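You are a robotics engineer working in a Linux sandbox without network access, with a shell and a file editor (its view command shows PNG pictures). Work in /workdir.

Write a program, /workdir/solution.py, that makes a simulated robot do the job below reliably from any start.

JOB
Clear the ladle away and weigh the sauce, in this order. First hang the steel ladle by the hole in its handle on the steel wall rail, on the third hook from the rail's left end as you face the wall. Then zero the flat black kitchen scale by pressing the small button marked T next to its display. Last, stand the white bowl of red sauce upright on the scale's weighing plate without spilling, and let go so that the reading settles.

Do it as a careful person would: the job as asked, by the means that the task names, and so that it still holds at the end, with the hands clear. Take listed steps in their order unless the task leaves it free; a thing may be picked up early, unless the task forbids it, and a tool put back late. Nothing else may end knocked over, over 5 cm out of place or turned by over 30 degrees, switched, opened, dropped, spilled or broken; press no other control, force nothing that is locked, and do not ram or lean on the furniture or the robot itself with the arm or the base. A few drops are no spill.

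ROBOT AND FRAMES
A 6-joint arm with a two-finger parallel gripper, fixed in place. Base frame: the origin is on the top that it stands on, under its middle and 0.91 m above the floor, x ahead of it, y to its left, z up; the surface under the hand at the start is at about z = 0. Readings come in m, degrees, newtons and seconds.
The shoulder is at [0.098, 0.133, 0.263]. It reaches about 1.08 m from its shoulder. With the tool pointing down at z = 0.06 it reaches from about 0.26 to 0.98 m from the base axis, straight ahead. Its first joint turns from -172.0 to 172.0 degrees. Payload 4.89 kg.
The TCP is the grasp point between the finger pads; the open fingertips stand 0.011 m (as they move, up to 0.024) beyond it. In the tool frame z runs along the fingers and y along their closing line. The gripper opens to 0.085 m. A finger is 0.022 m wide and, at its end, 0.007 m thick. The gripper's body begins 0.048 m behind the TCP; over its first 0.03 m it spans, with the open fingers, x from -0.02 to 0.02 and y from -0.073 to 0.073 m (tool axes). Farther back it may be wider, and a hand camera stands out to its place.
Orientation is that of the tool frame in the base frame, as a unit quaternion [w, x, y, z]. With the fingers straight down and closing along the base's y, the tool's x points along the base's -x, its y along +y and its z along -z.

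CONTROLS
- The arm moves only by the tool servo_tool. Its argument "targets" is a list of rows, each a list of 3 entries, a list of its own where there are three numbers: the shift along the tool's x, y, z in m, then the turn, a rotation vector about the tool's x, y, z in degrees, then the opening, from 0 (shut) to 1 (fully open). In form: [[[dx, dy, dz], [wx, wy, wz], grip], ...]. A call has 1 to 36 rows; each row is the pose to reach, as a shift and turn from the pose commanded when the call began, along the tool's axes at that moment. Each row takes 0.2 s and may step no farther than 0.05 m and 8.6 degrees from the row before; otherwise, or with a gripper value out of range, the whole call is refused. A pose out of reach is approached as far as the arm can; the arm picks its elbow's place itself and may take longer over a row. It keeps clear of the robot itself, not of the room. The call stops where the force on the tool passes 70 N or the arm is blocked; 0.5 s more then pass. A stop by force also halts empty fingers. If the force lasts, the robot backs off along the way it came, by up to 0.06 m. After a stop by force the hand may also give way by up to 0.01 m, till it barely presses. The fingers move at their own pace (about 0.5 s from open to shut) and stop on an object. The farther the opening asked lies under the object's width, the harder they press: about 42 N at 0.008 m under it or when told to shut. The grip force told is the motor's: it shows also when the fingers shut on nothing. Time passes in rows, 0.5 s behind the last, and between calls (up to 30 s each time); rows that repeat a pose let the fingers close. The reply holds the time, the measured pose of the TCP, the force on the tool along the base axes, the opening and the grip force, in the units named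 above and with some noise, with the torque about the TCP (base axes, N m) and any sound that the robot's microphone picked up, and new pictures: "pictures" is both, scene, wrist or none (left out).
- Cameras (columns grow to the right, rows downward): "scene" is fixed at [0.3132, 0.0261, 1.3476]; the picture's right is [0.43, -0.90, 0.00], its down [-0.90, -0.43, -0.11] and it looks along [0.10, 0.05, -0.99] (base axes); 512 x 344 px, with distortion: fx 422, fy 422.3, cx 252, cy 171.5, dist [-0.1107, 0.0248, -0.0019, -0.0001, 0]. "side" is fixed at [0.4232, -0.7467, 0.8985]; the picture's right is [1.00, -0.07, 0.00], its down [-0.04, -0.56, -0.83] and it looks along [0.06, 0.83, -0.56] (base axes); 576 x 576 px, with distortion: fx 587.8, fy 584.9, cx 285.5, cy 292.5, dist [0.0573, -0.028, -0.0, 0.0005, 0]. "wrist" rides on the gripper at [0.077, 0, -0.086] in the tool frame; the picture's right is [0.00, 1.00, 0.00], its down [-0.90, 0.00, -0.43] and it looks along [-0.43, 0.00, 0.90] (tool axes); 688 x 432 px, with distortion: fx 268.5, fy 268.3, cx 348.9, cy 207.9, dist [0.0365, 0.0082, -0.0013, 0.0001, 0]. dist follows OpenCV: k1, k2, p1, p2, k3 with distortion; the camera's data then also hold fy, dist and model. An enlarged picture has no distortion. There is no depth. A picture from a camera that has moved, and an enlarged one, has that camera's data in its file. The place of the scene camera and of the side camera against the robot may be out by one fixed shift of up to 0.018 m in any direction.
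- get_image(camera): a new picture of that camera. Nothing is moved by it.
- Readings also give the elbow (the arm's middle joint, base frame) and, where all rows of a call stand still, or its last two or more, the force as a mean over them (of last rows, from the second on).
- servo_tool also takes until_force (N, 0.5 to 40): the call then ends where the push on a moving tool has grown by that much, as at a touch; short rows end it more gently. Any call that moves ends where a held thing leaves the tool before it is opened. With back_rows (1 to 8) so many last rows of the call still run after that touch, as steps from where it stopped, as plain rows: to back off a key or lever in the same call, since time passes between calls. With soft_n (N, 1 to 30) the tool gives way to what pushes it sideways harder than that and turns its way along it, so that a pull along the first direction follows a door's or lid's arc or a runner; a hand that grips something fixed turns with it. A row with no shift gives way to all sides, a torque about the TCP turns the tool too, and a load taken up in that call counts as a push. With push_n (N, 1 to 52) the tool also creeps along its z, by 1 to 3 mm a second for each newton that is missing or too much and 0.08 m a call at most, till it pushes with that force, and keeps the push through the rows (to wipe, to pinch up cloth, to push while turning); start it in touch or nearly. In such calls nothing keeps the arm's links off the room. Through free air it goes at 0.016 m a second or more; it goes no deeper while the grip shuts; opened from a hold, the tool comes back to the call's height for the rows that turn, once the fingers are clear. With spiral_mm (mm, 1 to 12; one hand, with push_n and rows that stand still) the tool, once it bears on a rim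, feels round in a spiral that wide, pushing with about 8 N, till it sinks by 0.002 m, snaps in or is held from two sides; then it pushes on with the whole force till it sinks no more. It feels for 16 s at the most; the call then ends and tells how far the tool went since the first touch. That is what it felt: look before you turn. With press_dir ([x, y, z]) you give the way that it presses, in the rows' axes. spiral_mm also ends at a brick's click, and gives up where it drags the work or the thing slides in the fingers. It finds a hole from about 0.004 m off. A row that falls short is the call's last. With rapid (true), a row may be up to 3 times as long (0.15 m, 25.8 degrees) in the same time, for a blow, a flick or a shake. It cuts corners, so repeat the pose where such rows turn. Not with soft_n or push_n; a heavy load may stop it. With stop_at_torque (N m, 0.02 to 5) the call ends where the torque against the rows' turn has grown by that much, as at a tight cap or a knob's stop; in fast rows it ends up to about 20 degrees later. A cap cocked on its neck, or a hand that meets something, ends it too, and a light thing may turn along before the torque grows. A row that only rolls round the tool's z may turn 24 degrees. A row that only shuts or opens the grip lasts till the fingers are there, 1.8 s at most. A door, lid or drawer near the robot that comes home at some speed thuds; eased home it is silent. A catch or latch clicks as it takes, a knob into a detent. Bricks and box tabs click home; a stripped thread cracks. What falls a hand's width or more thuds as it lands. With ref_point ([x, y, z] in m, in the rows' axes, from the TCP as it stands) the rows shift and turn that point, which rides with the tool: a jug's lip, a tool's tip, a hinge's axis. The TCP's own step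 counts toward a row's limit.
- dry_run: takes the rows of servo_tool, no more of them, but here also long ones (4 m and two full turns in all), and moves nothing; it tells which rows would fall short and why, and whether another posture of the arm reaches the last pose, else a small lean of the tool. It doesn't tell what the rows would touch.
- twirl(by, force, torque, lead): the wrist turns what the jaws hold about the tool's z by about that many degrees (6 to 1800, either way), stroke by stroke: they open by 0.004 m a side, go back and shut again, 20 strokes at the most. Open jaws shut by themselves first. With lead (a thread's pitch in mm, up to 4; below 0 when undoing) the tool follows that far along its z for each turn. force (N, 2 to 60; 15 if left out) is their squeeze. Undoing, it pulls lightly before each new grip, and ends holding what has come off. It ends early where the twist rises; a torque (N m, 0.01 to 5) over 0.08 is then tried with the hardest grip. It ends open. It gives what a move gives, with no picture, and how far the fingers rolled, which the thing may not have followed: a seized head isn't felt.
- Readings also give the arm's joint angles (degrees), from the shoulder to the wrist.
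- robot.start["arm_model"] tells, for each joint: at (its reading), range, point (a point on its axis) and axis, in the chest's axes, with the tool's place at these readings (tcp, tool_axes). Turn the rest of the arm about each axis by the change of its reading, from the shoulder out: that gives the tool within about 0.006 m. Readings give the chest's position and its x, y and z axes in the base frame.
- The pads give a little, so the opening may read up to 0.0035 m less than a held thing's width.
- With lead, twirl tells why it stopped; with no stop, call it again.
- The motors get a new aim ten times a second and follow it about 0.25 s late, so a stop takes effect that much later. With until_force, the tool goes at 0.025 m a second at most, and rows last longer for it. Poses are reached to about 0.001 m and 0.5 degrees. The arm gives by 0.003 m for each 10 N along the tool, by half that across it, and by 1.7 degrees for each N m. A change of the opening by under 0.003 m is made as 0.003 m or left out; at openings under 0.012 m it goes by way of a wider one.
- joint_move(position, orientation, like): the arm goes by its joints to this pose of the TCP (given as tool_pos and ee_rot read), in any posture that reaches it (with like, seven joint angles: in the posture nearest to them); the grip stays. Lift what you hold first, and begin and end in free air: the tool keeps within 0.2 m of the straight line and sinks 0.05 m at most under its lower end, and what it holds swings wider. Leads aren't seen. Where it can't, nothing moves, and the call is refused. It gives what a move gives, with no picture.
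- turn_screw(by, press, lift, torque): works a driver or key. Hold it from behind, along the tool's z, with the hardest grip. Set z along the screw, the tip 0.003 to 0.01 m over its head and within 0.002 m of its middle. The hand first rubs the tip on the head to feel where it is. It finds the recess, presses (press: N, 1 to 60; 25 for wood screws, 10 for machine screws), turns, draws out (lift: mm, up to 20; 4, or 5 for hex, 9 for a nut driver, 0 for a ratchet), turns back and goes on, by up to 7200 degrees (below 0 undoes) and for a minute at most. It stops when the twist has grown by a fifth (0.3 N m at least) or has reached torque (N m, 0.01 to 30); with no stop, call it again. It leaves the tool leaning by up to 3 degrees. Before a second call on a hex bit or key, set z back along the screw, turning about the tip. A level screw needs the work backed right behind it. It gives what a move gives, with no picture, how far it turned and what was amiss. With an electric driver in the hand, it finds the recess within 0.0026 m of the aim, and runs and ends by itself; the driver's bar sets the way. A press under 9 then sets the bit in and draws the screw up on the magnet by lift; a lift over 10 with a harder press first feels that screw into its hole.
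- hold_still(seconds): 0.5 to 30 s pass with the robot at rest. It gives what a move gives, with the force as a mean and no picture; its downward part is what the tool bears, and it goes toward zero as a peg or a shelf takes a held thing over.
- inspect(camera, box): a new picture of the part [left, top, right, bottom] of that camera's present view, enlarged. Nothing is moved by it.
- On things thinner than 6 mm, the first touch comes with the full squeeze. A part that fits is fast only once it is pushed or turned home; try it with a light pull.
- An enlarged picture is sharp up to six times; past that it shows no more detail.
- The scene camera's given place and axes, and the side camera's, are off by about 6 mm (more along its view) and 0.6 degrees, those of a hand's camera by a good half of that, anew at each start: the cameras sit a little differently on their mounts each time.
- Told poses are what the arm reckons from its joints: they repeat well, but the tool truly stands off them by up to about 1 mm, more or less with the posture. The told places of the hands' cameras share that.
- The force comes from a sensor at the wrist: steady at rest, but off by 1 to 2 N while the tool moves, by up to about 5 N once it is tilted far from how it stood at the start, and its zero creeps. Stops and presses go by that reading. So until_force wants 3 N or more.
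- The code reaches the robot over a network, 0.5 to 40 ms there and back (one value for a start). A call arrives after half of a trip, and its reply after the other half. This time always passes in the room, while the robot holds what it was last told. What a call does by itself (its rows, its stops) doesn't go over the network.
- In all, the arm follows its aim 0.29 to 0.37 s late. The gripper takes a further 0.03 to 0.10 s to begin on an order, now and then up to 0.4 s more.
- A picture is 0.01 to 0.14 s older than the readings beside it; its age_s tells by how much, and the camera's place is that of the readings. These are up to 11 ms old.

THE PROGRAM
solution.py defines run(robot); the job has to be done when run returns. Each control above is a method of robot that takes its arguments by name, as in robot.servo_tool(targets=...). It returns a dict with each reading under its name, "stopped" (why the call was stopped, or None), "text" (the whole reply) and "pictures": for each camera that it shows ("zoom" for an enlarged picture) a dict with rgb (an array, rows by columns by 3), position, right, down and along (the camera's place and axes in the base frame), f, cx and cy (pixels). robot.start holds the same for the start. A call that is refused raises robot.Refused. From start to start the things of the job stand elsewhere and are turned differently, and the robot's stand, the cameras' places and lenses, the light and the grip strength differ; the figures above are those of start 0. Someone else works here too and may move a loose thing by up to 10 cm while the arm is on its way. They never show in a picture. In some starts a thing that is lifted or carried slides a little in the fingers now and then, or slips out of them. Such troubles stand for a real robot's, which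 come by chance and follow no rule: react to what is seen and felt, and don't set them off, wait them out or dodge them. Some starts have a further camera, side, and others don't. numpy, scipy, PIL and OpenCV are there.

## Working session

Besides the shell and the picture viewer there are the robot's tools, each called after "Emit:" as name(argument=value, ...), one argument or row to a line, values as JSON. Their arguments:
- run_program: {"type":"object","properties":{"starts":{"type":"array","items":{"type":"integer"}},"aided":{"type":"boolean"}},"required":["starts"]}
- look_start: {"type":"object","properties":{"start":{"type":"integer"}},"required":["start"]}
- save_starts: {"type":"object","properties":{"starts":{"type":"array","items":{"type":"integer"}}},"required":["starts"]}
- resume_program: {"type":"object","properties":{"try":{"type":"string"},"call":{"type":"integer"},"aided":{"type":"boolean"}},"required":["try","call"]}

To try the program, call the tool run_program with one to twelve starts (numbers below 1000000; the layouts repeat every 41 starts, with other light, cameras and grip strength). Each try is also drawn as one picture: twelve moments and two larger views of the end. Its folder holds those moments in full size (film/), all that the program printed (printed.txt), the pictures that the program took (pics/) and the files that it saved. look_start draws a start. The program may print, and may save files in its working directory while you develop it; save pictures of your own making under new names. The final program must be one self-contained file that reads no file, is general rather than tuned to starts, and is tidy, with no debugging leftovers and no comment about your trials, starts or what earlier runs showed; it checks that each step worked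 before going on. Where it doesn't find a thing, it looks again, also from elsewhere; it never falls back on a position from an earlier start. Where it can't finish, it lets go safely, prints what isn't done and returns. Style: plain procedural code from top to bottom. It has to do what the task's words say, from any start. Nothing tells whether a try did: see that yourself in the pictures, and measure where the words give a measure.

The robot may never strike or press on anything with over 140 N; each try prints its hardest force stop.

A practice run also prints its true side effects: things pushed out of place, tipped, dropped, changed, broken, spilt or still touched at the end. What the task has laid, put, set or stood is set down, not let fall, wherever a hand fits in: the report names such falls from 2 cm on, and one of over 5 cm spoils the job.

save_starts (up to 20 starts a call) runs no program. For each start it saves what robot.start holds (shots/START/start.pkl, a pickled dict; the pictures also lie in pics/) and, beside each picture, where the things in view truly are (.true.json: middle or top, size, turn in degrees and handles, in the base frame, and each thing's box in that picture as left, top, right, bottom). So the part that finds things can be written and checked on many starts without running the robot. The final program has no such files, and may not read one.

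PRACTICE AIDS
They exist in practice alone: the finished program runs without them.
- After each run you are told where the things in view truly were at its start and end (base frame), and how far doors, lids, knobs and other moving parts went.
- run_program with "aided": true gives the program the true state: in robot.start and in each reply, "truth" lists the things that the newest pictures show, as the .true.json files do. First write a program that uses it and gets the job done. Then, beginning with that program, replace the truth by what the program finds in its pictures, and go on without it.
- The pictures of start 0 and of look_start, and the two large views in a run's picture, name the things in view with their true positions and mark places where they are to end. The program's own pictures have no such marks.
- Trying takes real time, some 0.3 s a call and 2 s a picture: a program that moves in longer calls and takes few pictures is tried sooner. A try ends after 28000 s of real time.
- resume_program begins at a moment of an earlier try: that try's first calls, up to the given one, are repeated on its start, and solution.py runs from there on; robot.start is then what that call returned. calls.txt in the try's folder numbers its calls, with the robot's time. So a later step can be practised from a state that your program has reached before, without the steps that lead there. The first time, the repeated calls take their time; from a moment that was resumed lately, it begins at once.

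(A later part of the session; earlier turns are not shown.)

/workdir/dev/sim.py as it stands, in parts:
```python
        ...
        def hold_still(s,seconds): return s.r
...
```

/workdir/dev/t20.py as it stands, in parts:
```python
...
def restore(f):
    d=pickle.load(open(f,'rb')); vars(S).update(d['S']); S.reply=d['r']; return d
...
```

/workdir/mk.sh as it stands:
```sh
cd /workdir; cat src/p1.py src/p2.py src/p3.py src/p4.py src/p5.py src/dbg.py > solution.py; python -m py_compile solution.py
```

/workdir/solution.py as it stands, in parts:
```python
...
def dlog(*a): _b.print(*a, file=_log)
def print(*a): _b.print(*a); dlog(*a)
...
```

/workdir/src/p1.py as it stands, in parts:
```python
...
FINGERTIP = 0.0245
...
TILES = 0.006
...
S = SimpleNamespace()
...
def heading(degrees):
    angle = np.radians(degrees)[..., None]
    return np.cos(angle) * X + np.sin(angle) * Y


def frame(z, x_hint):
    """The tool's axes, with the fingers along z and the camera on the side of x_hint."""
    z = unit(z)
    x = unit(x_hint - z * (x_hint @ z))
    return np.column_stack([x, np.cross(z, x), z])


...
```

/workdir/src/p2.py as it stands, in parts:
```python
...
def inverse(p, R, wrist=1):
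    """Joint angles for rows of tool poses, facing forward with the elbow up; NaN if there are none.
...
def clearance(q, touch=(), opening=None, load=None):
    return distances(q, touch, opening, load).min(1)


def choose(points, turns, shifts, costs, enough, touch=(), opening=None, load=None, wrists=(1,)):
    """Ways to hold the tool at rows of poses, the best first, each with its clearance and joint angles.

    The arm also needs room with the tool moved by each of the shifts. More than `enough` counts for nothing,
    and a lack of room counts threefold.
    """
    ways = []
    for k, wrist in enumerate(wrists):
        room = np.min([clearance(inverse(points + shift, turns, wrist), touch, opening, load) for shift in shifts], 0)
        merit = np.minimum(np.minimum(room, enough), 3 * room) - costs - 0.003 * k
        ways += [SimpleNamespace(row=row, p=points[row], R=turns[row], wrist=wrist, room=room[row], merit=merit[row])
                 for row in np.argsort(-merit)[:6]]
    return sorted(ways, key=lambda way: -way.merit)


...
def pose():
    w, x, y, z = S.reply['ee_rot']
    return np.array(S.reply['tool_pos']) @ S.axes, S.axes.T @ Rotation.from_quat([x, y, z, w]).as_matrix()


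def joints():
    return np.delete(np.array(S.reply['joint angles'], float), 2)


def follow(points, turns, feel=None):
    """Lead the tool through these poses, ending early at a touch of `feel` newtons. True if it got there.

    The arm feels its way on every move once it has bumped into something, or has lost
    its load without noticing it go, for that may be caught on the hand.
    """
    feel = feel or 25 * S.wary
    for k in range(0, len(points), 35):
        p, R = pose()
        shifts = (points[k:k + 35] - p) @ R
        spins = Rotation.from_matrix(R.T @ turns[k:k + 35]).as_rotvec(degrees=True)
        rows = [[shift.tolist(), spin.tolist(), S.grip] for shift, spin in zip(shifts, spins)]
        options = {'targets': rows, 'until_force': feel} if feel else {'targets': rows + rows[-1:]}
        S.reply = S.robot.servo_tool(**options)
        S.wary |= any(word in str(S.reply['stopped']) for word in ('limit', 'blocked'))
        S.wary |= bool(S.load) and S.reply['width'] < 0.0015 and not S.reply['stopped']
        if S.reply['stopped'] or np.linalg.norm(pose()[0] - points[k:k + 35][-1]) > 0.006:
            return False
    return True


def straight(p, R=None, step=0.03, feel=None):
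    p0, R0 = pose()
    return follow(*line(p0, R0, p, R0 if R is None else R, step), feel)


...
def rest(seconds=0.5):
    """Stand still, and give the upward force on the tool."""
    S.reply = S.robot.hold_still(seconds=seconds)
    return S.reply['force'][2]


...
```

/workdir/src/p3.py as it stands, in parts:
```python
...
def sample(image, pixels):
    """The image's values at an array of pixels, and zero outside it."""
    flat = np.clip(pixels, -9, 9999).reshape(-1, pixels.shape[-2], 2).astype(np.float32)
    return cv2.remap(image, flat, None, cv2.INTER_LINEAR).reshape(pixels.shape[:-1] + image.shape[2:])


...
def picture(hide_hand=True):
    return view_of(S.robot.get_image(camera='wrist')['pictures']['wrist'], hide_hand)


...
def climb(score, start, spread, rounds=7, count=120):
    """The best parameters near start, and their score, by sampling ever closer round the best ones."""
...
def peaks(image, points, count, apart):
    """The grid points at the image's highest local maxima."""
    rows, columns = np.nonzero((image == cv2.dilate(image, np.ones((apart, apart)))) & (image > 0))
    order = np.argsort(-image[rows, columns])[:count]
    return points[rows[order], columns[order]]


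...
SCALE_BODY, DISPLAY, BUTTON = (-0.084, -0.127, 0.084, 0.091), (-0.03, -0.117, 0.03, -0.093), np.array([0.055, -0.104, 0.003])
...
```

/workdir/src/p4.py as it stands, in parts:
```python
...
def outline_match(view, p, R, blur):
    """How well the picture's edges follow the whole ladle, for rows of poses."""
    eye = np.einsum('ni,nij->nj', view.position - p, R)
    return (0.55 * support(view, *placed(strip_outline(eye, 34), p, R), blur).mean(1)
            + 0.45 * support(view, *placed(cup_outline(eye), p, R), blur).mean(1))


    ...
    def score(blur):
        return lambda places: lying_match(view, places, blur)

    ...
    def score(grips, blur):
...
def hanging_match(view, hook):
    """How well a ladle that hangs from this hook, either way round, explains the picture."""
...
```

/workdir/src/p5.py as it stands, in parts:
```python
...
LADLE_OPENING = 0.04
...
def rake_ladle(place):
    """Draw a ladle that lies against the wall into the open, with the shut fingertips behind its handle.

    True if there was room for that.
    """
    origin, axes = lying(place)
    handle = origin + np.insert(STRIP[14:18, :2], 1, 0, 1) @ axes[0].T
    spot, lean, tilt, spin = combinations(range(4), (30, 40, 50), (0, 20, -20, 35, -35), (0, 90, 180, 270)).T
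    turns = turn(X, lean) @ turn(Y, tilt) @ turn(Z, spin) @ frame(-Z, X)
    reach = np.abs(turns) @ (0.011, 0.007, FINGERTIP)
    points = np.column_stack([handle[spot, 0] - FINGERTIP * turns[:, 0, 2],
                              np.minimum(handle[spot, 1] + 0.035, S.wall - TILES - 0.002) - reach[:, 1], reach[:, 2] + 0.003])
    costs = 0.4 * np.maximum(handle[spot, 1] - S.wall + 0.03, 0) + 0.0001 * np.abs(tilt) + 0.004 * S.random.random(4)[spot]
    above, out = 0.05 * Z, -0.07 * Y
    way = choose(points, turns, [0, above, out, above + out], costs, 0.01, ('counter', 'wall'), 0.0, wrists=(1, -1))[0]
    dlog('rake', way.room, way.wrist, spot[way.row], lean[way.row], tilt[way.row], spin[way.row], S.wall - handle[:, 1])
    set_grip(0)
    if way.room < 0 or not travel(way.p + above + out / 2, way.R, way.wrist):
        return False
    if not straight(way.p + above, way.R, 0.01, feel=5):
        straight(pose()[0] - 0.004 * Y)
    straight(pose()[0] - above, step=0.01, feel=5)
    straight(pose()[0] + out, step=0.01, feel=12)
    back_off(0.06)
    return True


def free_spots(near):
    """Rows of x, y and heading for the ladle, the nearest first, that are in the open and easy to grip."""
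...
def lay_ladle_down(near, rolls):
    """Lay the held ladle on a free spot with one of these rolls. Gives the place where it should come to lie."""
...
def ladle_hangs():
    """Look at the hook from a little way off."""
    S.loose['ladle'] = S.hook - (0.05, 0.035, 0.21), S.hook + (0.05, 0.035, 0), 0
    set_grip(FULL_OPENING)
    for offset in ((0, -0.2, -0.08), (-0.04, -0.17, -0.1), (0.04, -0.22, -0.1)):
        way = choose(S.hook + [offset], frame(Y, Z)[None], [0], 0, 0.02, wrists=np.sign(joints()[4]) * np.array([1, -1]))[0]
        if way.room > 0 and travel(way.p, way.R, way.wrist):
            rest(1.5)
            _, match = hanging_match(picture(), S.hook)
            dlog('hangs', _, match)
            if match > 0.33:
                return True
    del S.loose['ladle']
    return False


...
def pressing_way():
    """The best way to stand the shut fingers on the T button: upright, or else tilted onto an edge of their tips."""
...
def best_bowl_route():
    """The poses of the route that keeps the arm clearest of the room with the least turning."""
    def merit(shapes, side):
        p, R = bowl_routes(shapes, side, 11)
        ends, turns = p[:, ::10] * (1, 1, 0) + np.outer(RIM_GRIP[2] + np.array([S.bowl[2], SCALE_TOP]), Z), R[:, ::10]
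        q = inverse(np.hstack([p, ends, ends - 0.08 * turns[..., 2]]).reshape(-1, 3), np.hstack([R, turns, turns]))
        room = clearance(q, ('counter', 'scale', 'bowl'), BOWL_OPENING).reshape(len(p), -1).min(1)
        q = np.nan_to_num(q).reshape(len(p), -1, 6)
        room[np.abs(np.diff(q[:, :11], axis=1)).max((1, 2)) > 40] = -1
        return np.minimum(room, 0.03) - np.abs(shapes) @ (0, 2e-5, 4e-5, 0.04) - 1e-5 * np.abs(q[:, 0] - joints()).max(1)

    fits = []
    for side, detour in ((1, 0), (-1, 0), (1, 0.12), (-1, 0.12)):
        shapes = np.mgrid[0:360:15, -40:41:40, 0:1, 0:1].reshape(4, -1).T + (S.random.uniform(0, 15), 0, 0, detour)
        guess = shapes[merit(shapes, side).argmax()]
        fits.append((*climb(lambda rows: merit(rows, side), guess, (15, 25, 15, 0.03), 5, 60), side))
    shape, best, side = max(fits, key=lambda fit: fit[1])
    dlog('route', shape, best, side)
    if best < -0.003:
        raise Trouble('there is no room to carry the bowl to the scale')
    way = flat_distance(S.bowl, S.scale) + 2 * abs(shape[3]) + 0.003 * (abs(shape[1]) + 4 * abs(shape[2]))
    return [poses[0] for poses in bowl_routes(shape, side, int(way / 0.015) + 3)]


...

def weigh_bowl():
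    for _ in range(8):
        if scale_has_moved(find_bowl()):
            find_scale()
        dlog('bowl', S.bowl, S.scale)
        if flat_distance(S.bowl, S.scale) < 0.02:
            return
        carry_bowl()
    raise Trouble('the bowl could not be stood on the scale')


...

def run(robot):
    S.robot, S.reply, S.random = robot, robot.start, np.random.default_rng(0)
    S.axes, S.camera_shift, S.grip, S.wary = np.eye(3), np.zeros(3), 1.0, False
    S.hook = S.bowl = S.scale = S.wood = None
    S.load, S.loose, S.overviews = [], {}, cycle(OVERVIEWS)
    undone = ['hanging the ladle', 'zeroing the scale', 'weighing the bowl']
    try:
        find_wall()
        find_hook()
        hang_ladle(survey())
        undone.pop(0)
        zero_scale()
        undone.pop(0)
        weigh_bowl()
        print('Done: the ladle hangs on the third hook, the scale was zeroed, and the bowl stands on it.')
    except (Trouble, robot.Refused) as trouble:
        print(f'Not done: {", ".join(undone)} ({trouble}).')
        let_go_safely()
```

View /workdir/dev/a.png

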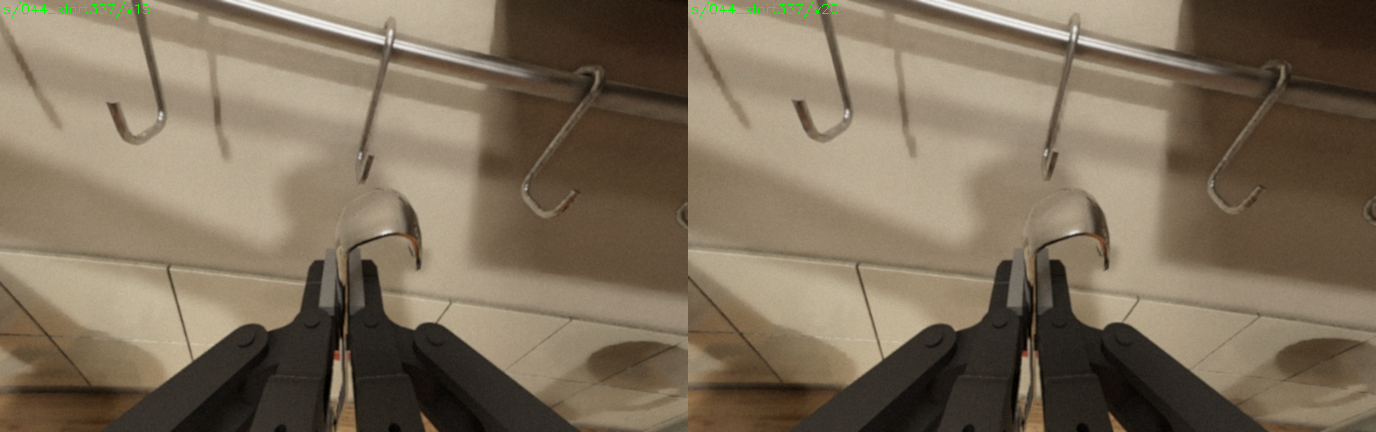

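```bash
cd /workdir && python - <<'E'
s=open('src/p4.py').read()
s=s.replace('''    fits = []
    for facing in (0, 180):
        swing, _ = climb(lambda swings: score(swings, 3), (facing, 0, 5, 0, 0, 0.002), (10, 4, 4, 0.001, 0.001, 0.001))
        fits.append(climb(lambda swings: score(swings, 0.7), swing, (4, 1, 1, 0.001, 0.001, 0.001)))
    return max(fits, key=lambda fit: fit[1])
''','''    rough = [climb(lambda swings: score(swings, 3), (facing, 0, 5, 0, 0, 0.002), (10, 4, 4, 0.001, 0.001, 0.001))[0]
             for facing in (0, 180)]
    return max(climb(lambda swings: score(swings, 0.7), swing, (4, 1, 1, 0.001, 0.001, 0.001))[1] for swing in rough)
''')
open('src/p4.py','w').write(s)
s=open('src/p5.py').read()
s=s.replace('''            _, match = hanging_match(picture(), S.hook)
            dlog('hangs', _, match)
            if match > 0.33:
''','''            if hanging_match(picture(), S.hook) > 0.33:
''')
open('src/p5.py','w').write(s)
s=open('src/p2.py').read()
s=s.replace('''    """Stand still, and give the upward force on the tool."""
    S.reply = S.robot.hold_still(seconds=seconds)
    return S.reply['force'][2]
''','''    S.reply = S.robot.hold_still(seconds=seconds)
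''')
s=s.replace('''    p, R = pose()
    return straight(p - distance * R[:, 2], step=0.015)''','''    p, R = pose()
    straight(p - distance * R[:, 2], step=0.015)''')
open('src/p2.py','w').write(s)
E
grep -n "rest(\|back_off(" src/p*.py | grep -v "^\S*\s*\(def \|rest(\|back_off(\)"
cat > mkfinal.sh <<'E'
cd /workdir; cat src/p1.py src/p2.py src/p3.py src/p4.py src/p5.py | grep -v "^ *dlog(" > solution.py; python -m py_compile solution.py
E
sh mkfinal.sh; cat > dev/lint.py <<'E'
import ast,re,collections
src=open('/workdir/solution.py').read(); t=ast.parse(src)
loads=collections.Counter(n.id for n in ast.walk(t) if isinstance(n,ast.Name) and isinstance(n.ctx,ast.Load))
for n in t.body:
    names=[n.name] if isinstance(n,(ast.FunctionDef,ast.ClassDef)) else [x.id for x in ast.walk(n) if isinstance(x,ast.Name) and isinstance(x.ctx,ast.Store)] if isinstance(n,ast.Assign) else []
    for a in names:
        if not loads[a] and a!='run': print('unused global',a)
for f in ast.walk(t):
    if isinstance(f,ast.FunctionDef):
        st={x.id for x in ast.walk(f) if isinstance(x,ast.Name) and isinstance(x.ctx,ast.Store)}|{a.arg for a in f.args.args}
        ld={x.id for x in ast.walk(f) if isinstance(x,ast.Name) and isinstance(x.ctx,ast.Load)}
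        for a in st-ld-{'_'}: print('unused local',f.name,a)
st={x.attr for x in ast.walk(t) if isinstance(x,ast.Attribute) and isinstance(x.ctx,ast.Store)}|{k.arg for c in ast.walk(t) if isinstance(c,ast.Call) and getattr(c.func,'id','')=='SimpleNamespace' for k in c.keywords}
ld={x.attr for x in ast.walk(t) if isinstance(x,ast.Attribute) and isinstance(x.ctx,ast.Load)}
print('unused attrs',st-ld)
import builtins
defined={x.id for x in ast.walk(t) if isinstance(x,ast.Name) and isinstance(x.ctx,ast.Store)}|{x.name for x in ast.walk(t) if isinstance(x,(ast.FunctionDef,ast.ClassDef,ast.ExceptHandler))}|{x.arg for x in ast.walk(t) if isinstance(x,ast.arg)}|set(dir(builtins))
print('undefined',set(loads)-defined)
L=src.split('\n'); print(len(L),'lines; longest',max(map(len,L)),'; >120:',sum(len(l)>120 for l in L))
for i,l in enumerate(L,1):
    if len(l)>120: print(i,l)
E
python dev/lint.py; grep -n "dlog\|open(\|truth\|pickle" solution.py
```

```text
src/p2.py:188:        i = nearest(grown, aim)
src/p2.py:193:            j = nearest(other, new)
unused attrs {None}
undefined {'np', 'cv2', 'cycle', 'SimpleNamespace', 'Rotation'}
1466 lines; longest 130 ; >120: 20
135                  ('hand', (0, s * (0.8 * w + 0.022), -0.038), 0.018), ('hand', (0, s * (0.4 * w + 0.036), -0.066), 0.022)]
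182     """How far each of the arm's spheres is from each thing and from the arm; fingers and load may meet those in touch."""
354     """Go to these joint angles through free air, with less and less margin until there is a way. True if it got there."""
400              (0.02, [(w + 0.002, tip - 0.05), (w + 0.027, tip - 0.05), (0.072, -0.075), (0.072, -0.09), (0.004, -0.09)]),
543     usable = cv2.erode(np.uint8((sample(view.free, pixels) > 0.9) & (sample(view.light, pixels) > 3.7)), np.ones((7, 7)))
600 SCALE_BODY, DISPLAY, BUTTON = (-0.084, -0.127, 0.084, 0.091), (-0.03, -0.117, 0.03, -0.093), np.array([0.055, -0.104, 0.003])
766     return 0.8 * outline_match(view, p, R, blur) + 0.2 * colour - 0.25 * crowded + 0.015 * (np.cos(np.radians(roll)) - 1)
775     busy = cv2.GaussianBlur(np.linalg.norm(edges, axis=2), (0, 0), 5) - np.linalg.norm(cv2.GaussianBlur(edges, (0, 0), 5), axis=2)
855 OVERVIEWS = [((0.1, -0.55, 0.5), (0.1, -0.27)), ((0.04, -0.27, 0.36), (0.02, -0.17)), ((0.3, -0.5, 0.42), (0.33, -0.33)),
856              ((0.22, -0.3, 0.42), (0.2, -0.12)), ((0.02, -0.45, 0.4), (-0.05, -0.4)), ((0.0, -0.33, 0.45), (-0.15, -0.15))]
953     turns = np.array([turn(heading(towards), tilt) @ frame(-Z, heading(side + spin)) for spin, tilt, towards in choices])
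1068             roll = way.lean + (np.copysign(90, place[3] - way.lean) if faces else 180 * round((place[3] - way.lean) / 180))
1087                               np.minimum(handle[spot, 1] + 0.035, S.wall - TILES - 0.002) - reach[:, 1], reach[:, 2] + 0.003])
1088     costs = 0.4 * np.maximum(handle[spot, 1] - S.wall + 0.03, 0) + 0.0001 * np.abs(tilt) + 0.004 * S.random.random(4)[spot]
1112     spots = spots[np.minimum(*[clearance(inverse(p + up * Z, R), ('counter',), LADLE_OPENING, []) for up in (0, 0.07)]) > 0.015]
1166     """Lift the curl over the hook's tip and draw it back. True if it came free; if it is caught, it is lowered again."""
1217         way = choose(S.hook + [offset], frame(Y, Z)[None], [0], 0, 0.02, wrists=np.sign(joints()[4]) * np.array([1, -1]))[0]
1284     tilts = np.array([(0, 0)] + [np.multiply(tilt, way) for tilt in (10, 20, 30) for way in ((1, 0), (-1, 0), (0, 1), (0, -1))])
1287     edges = np.column_stack([-0.01 * np.sign(tilts[:, 1]), 0.006 * np.sign(tilts[:, 0]), np.full(len(tilts), FINGERTIP)])
1352         return np.minimum(room, 0.03) - np.abs(shapes) @ (0, 2e-5, 4e-5, 0.04) - 1e-5 * np.abs(q[:, 0] - joints()).max(1)
```

```bash
cd /workdir && python - <<'E'
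def rep(f,a,b):
    s=open(f).read(); assert s.count(a)==1,(f,a,s.count(a)); open(f,'w').write(s.replace(a,b))
rep('src/p2.py',"""                 ('hand', (0, s * (0.8 * w + 0.022), -0.038), 0.018), ('hand', (0, s * (0.4 * w + 0.036), -0.066), 0.022)]""",
"""                 ('hand', (0, s * (0.8 * w + 0.022), -0.038), 0.018),
                 ('hand', (0, s * (0.4 * w + 0.036), -0.066), 0.022)]""")
rep('src/p2.py','''"""How far each of the arm's spheres is from each thing and from the arm; fingers and load may meet those in touch."""''',
'''"""How far the arm's spheres are from each thing and from the arm; fingers and load may meet those in `touch`."""''')
rep('src/p2.py','''"""Go to these joint angles through free air, with less and less margin until there is a way. True if it got there."""''',
'''"""Go to these joint angles through free air, with as much margin as a way allows. True if it got there."""''')
rep('src/p2.py','each with its clearance and joint angles.','each with its clearance and the bend of the wrist.')
rep('src/p3.py',"""(w + 0.027, tip - 0.05), (0.072, -0.075), (0.072, -0.09), (0.004, -0.09)]),""","""(w + 0.027, tip - 0.05),
                     (0.072, -0.075), (0.072, -0.09), (0.004, -0.09)]),""")
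rep('src/p3.py',"""    usable = cv2.erode(np.uint8((sample(view.free, pixels) > 0.9) & (sample(view.light, pixels) > 3.7)), np.ones((7, 7)))
""","""    lit = (sample(view.free, pixels) > 0.9) & (sample(view.light, pixels) > 3.7)
    usable = cv2.erode(np.uint8(lit), np.ones((7, 7)))
""")
rep('src/p3.py',"""SCALE_BODY, DISPLAY, BUTTON = (-0.084, -0.127, 0.084, 0.091), (-0.03, -0.117, 0.03, -0.093), np.array([0.055, -0.104, 0.003])
""","""SCALE_BODY, DISPLAY = (-0.084, -0.127, 0.084, 0.091), (-0.03, -0.117, 0.03, -0.093)
BUTTON = np.array([0.055, -0.104, 0.003])
""")
rep('src/p4.py',"""    return 0.8 * outline_match(view, p, R, blur) + 0.2 * colour - 0.25 * crowded + 0.015 * (np.cos(np.radians(roll)) - 1)
""","""    rolled = 1 - np.cos(np.radians(roll))
    return 0.8 * outline_match(view, p, R, blur) + 0.2 * colour - 0.25 * crowded - 0.015 * rolled
""")
rep('src/p4.py',"""    busy = cv2.GaussianBlur(np.linalg.norm(edges, axis=2), (0, 0), 5) - np.linalg.norm(cv2.GaussianBlur(edges, (0, 0), 5), axis=2)
    return peaks(busy, grid, 10, 9)
""","""    busy = cv2.GaussianBlur(np.linalg.norm(edges, axis=2), (0, 0), 5)
    aligned = np.linalg.norm(cv2.GaussianBlur(edges, (0, 0), 5), axis=2)
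    return peaks(busy - aligned, grid, 10, 9)
""")
rep('src/p5.py',"""OVERVIEWS = [((0.1, -0.55, 0.5), (0.1, -0.27)), ((0.04, -0.27, 0.36), (0.02, -0.17)), ((0.3, -0.5, 0.42), (0.33, -0.33)),
             ((0.22, -0.3, 0.42), (0.2, -0.12)), ((0.02, -0.45, 0.4), (-0.05, -0.4)), ((0.0, -0.33, 0.45), (-0.15, -0.15))]
""","""OVERVIEWS = [((0.1, -0.55, 0.5), (0.1, -0.27)), ((0.04, -0.27, 0.36), (0.02, -0.17)),
             ((0.3, -0.5, 0.42), (0.33, -0.33)), ((0.22, -0.3, 0.42), (0.2, -0.12)),
             ((0.02, -0.45, 0.4), (-0.05, -0.4)), ((0.0, -0.33, 0.45), (-0.15, -0.15))]
""")
rep('src/p5.py',"""@ frame(-Z, heading(side + spin)) for spin, tilt, towards in choices])""","""@ frame(-Z, heading(side + spin))
                      for spin, tilt, towards in choices])""")
rep('src/p5.py',"""            roll = way.lean + (np.copysign(90, place[3] - way.lean) if faces else 180 * round((place[3] - way.lean) / 180))
""","""            askew = place[3] - way.lean
            roll = way.lean + (np.copysign(90, askew) if faces else 180 * round(askew / 180))
""")
rep('src/p5.py',"""    points = np.column_stack([handle[spot, 0] - FINGERTIP * turns[:, 0, 2],
                              np.minimum(handle[spot, 1] + 0.035, S.wall - TILES - 0.002) - reach[:, 1], reach[:, 2] + 0.003])
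    costs = 0.4 * np.maximum(handle[spot, 1] - S.wall + 0.03, 0) + 0.0001 * np.abs(tilt) + 0.004 * S.random.random(4)[spot]
""","""    x, y, _ = handle[spot].T
    behind = np.minimum(y + 0.035, S.wall - TILES - 0.002)
    points = np.column_stack([x - FINGERTIP * turns[:, 0, 2], behind - reach[:, 1], reach[:, 2] + 0.003])
    costs = 0.4 * np.maximum(y - S.wall + 0.03, 0) + 0.0001 * np.abs(tilt) + 0.004 * S.random.random(4)[spot]
""")
rep('src/p5.py',"""    spots = spots[np.minimum(*[clearance(inverse(p + up * Z, R), ('counter',), LADLE_OPENING, []) for up in (0, 0.07)]) > 0.015]
""","""    rooms = [clearance(inverse(p + up * Z, R), ('counter',), LADLE_OPENING, []) for up in (0, 0.07)]
    spots = spots[np.minimum(*rooms) > 0.015]
""")
rep('src/p5.py','''"""Lift the curl over the hook's tip and draw it back. True if it came free; if it is caught, it is lowered again."""''',
'''"""Lift the curl over the hook's tip and draw it back. True if it came free; else it is lowered again."""''')
rep('src/p5.py',"""        way = choose(S.hook + [offset], frame(Y, Z)[None], [0], 0, 0.02, wrists=np.sign(joints()[4]) * np.array([1, -1]))[0]
""","""        wrist = np.sign(joints()[4])
        way = choose(S.hook + [offset], frame(Y, Z)[None], [0], 0, 0.02, wrists=(wrist, -wrist))[0]
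""")
rep('src/p5.py',"""    tilts = np.array([(0, 0)] + [np.multiply(tilt, way) for tilt in (10, 20, 30) for way in ((1, 0), (-1, 0), (0, 1), (0, -1))])
""","""    tilts = np.array([(0, 0)] + [tilt for by in (10, 20, 30) for tilt in ((by, 0), (-by, 0), (0, by), (0, -by))])
""")
rep('src/p5.py',"""    edges = np.column_stack([-0.01 * np.sign(tilts[:, 1]), 0.006 * np.sign(tilts[:, 0]), np.full(len(tilts), FINGERTIP)])
""","""    edges = np.insert(np.sign(tilts[:, ::-1]) * (-0.01, 0.006), 2, FINGERTIP, 1)
""")
rep('src/p5.py',"""        return np.minimum(room, 0.03) - np.abs(shapes) @ (0, 2e-5, 4e-5, 0.04) - 1e-5 * np.abs(q[:, 0] - joints()).max(1)
""","""        effort = np.abs(shapes) @ (0, 2e-5, 4e-5, 0.04) + 1e-5 * np.abs(q[:, 0] - joints()).max(1)
        return np.minimum(room, 0.03) - effort
""")
rep('src/p5.py',"""def weigh_bowl():
""","""def weigh_bowl():
    \"\"\"Carry the bowl to the scale, until a close look shows it standing in the middle of the plate.\"\"\"
""")
rep('src/p5.py',"""def run(robot):
    S.robot""","""def run(robot):
    \"\"\"Do the three steps in their order, and tell what is done.\"\"\"
    S.robot""")
E
sh mkfinal.sh; python dev/lint.py; cd dev; cat h.py | head -20; cat > t56.py <<'E'
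from t20 import *
import h
d=restore('/workdir/runs/044_start337/v19.pkl'); S.random=np.random.default_rng(0)
print(pressing_way().room, pressing_way().row)
S.loose['big']=((-3,-3,0),(3,3,0.1),0)
try: print(free_spots(np.array([0.4,0.1,0,0])).shape); lay_ladle_down(np.array([0.4,0.1,0,0]),(30,))
except Exception as e:
    import traceback; traceback.print_exc()
E
python t56.py 2>&1 | tail -8
```

```text
unused attrs {None}
undefined {'np', 'cv2', 'SimpleNamespace', 'Rotation', 'cycle'}
1481 lines; longest 120 ; >120: 0
"""offline harness: loads the program's parts and saved pictures"""
import sys,time; sys.path.insert(0,'/workdir/dev')
from v import *
import pickle
for _f in ('p1','p2','p3','p4','p5'):
    if os.path.exists(f'/workdir/src/{_f}.py'): exec(compile(open(f'/workdir/src/{_f}.py').read(),_f,'exec'),globals())
from room import truths
S.random=np.random.default_rng(0); S.wrist=1
def setup(n):
    T=truths(n%41); S.axes=turn(Z,T['kitchen scale pan']['yaw']); S.hook=np.array(T['third utensil rail hook']['top'])@S.axes; S.wall=S.hook[1]+0.061; S.loose={}; S.wood=None; S.scale=None; S.camera_shift=np.zeros(3); S.load=[]
    return T
_cal={}
def get(f,cal=True):
    """view, truth(dict in room axes), raw"""
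    n=int(f.split('start')[1].split('/')[0]); d=pickle.load(open(f,'rb'))
    if d['pic']['rgb'].ndim<3: d['pic']['rgb']=cv2.imdecode(d['pic']['rgb'],1)
    T=setup(n); S.reply=d['r']
    if 'S' in d and 'truth' in d and d['truth'] is None: S.axes=d['S']['axes']
    T=dict(T); T.update({t['name']:t for t in (d.get('truth') or [])})
    S.camera_shift=np.zeros(3)
Traceback (most recent call last):
  File "/workdir/dev/t56.py", line 6, in <module>
    try: print(free_spots(np.array([0.4,0.1,0,0])).shape); lay_ladle_down(np.array([0.4,0.1,0,0]),(30,))
                                                           ~~~~~~~~~~~~~~^^^^^^^^^^^^^^^^^^^^^^^^^^^^^^^
  File "p5", line 296, in lay_ladle_down
h.Trouble: there is no room to lay the ladle down
0.039893132333426465 78
(0, 3)
```

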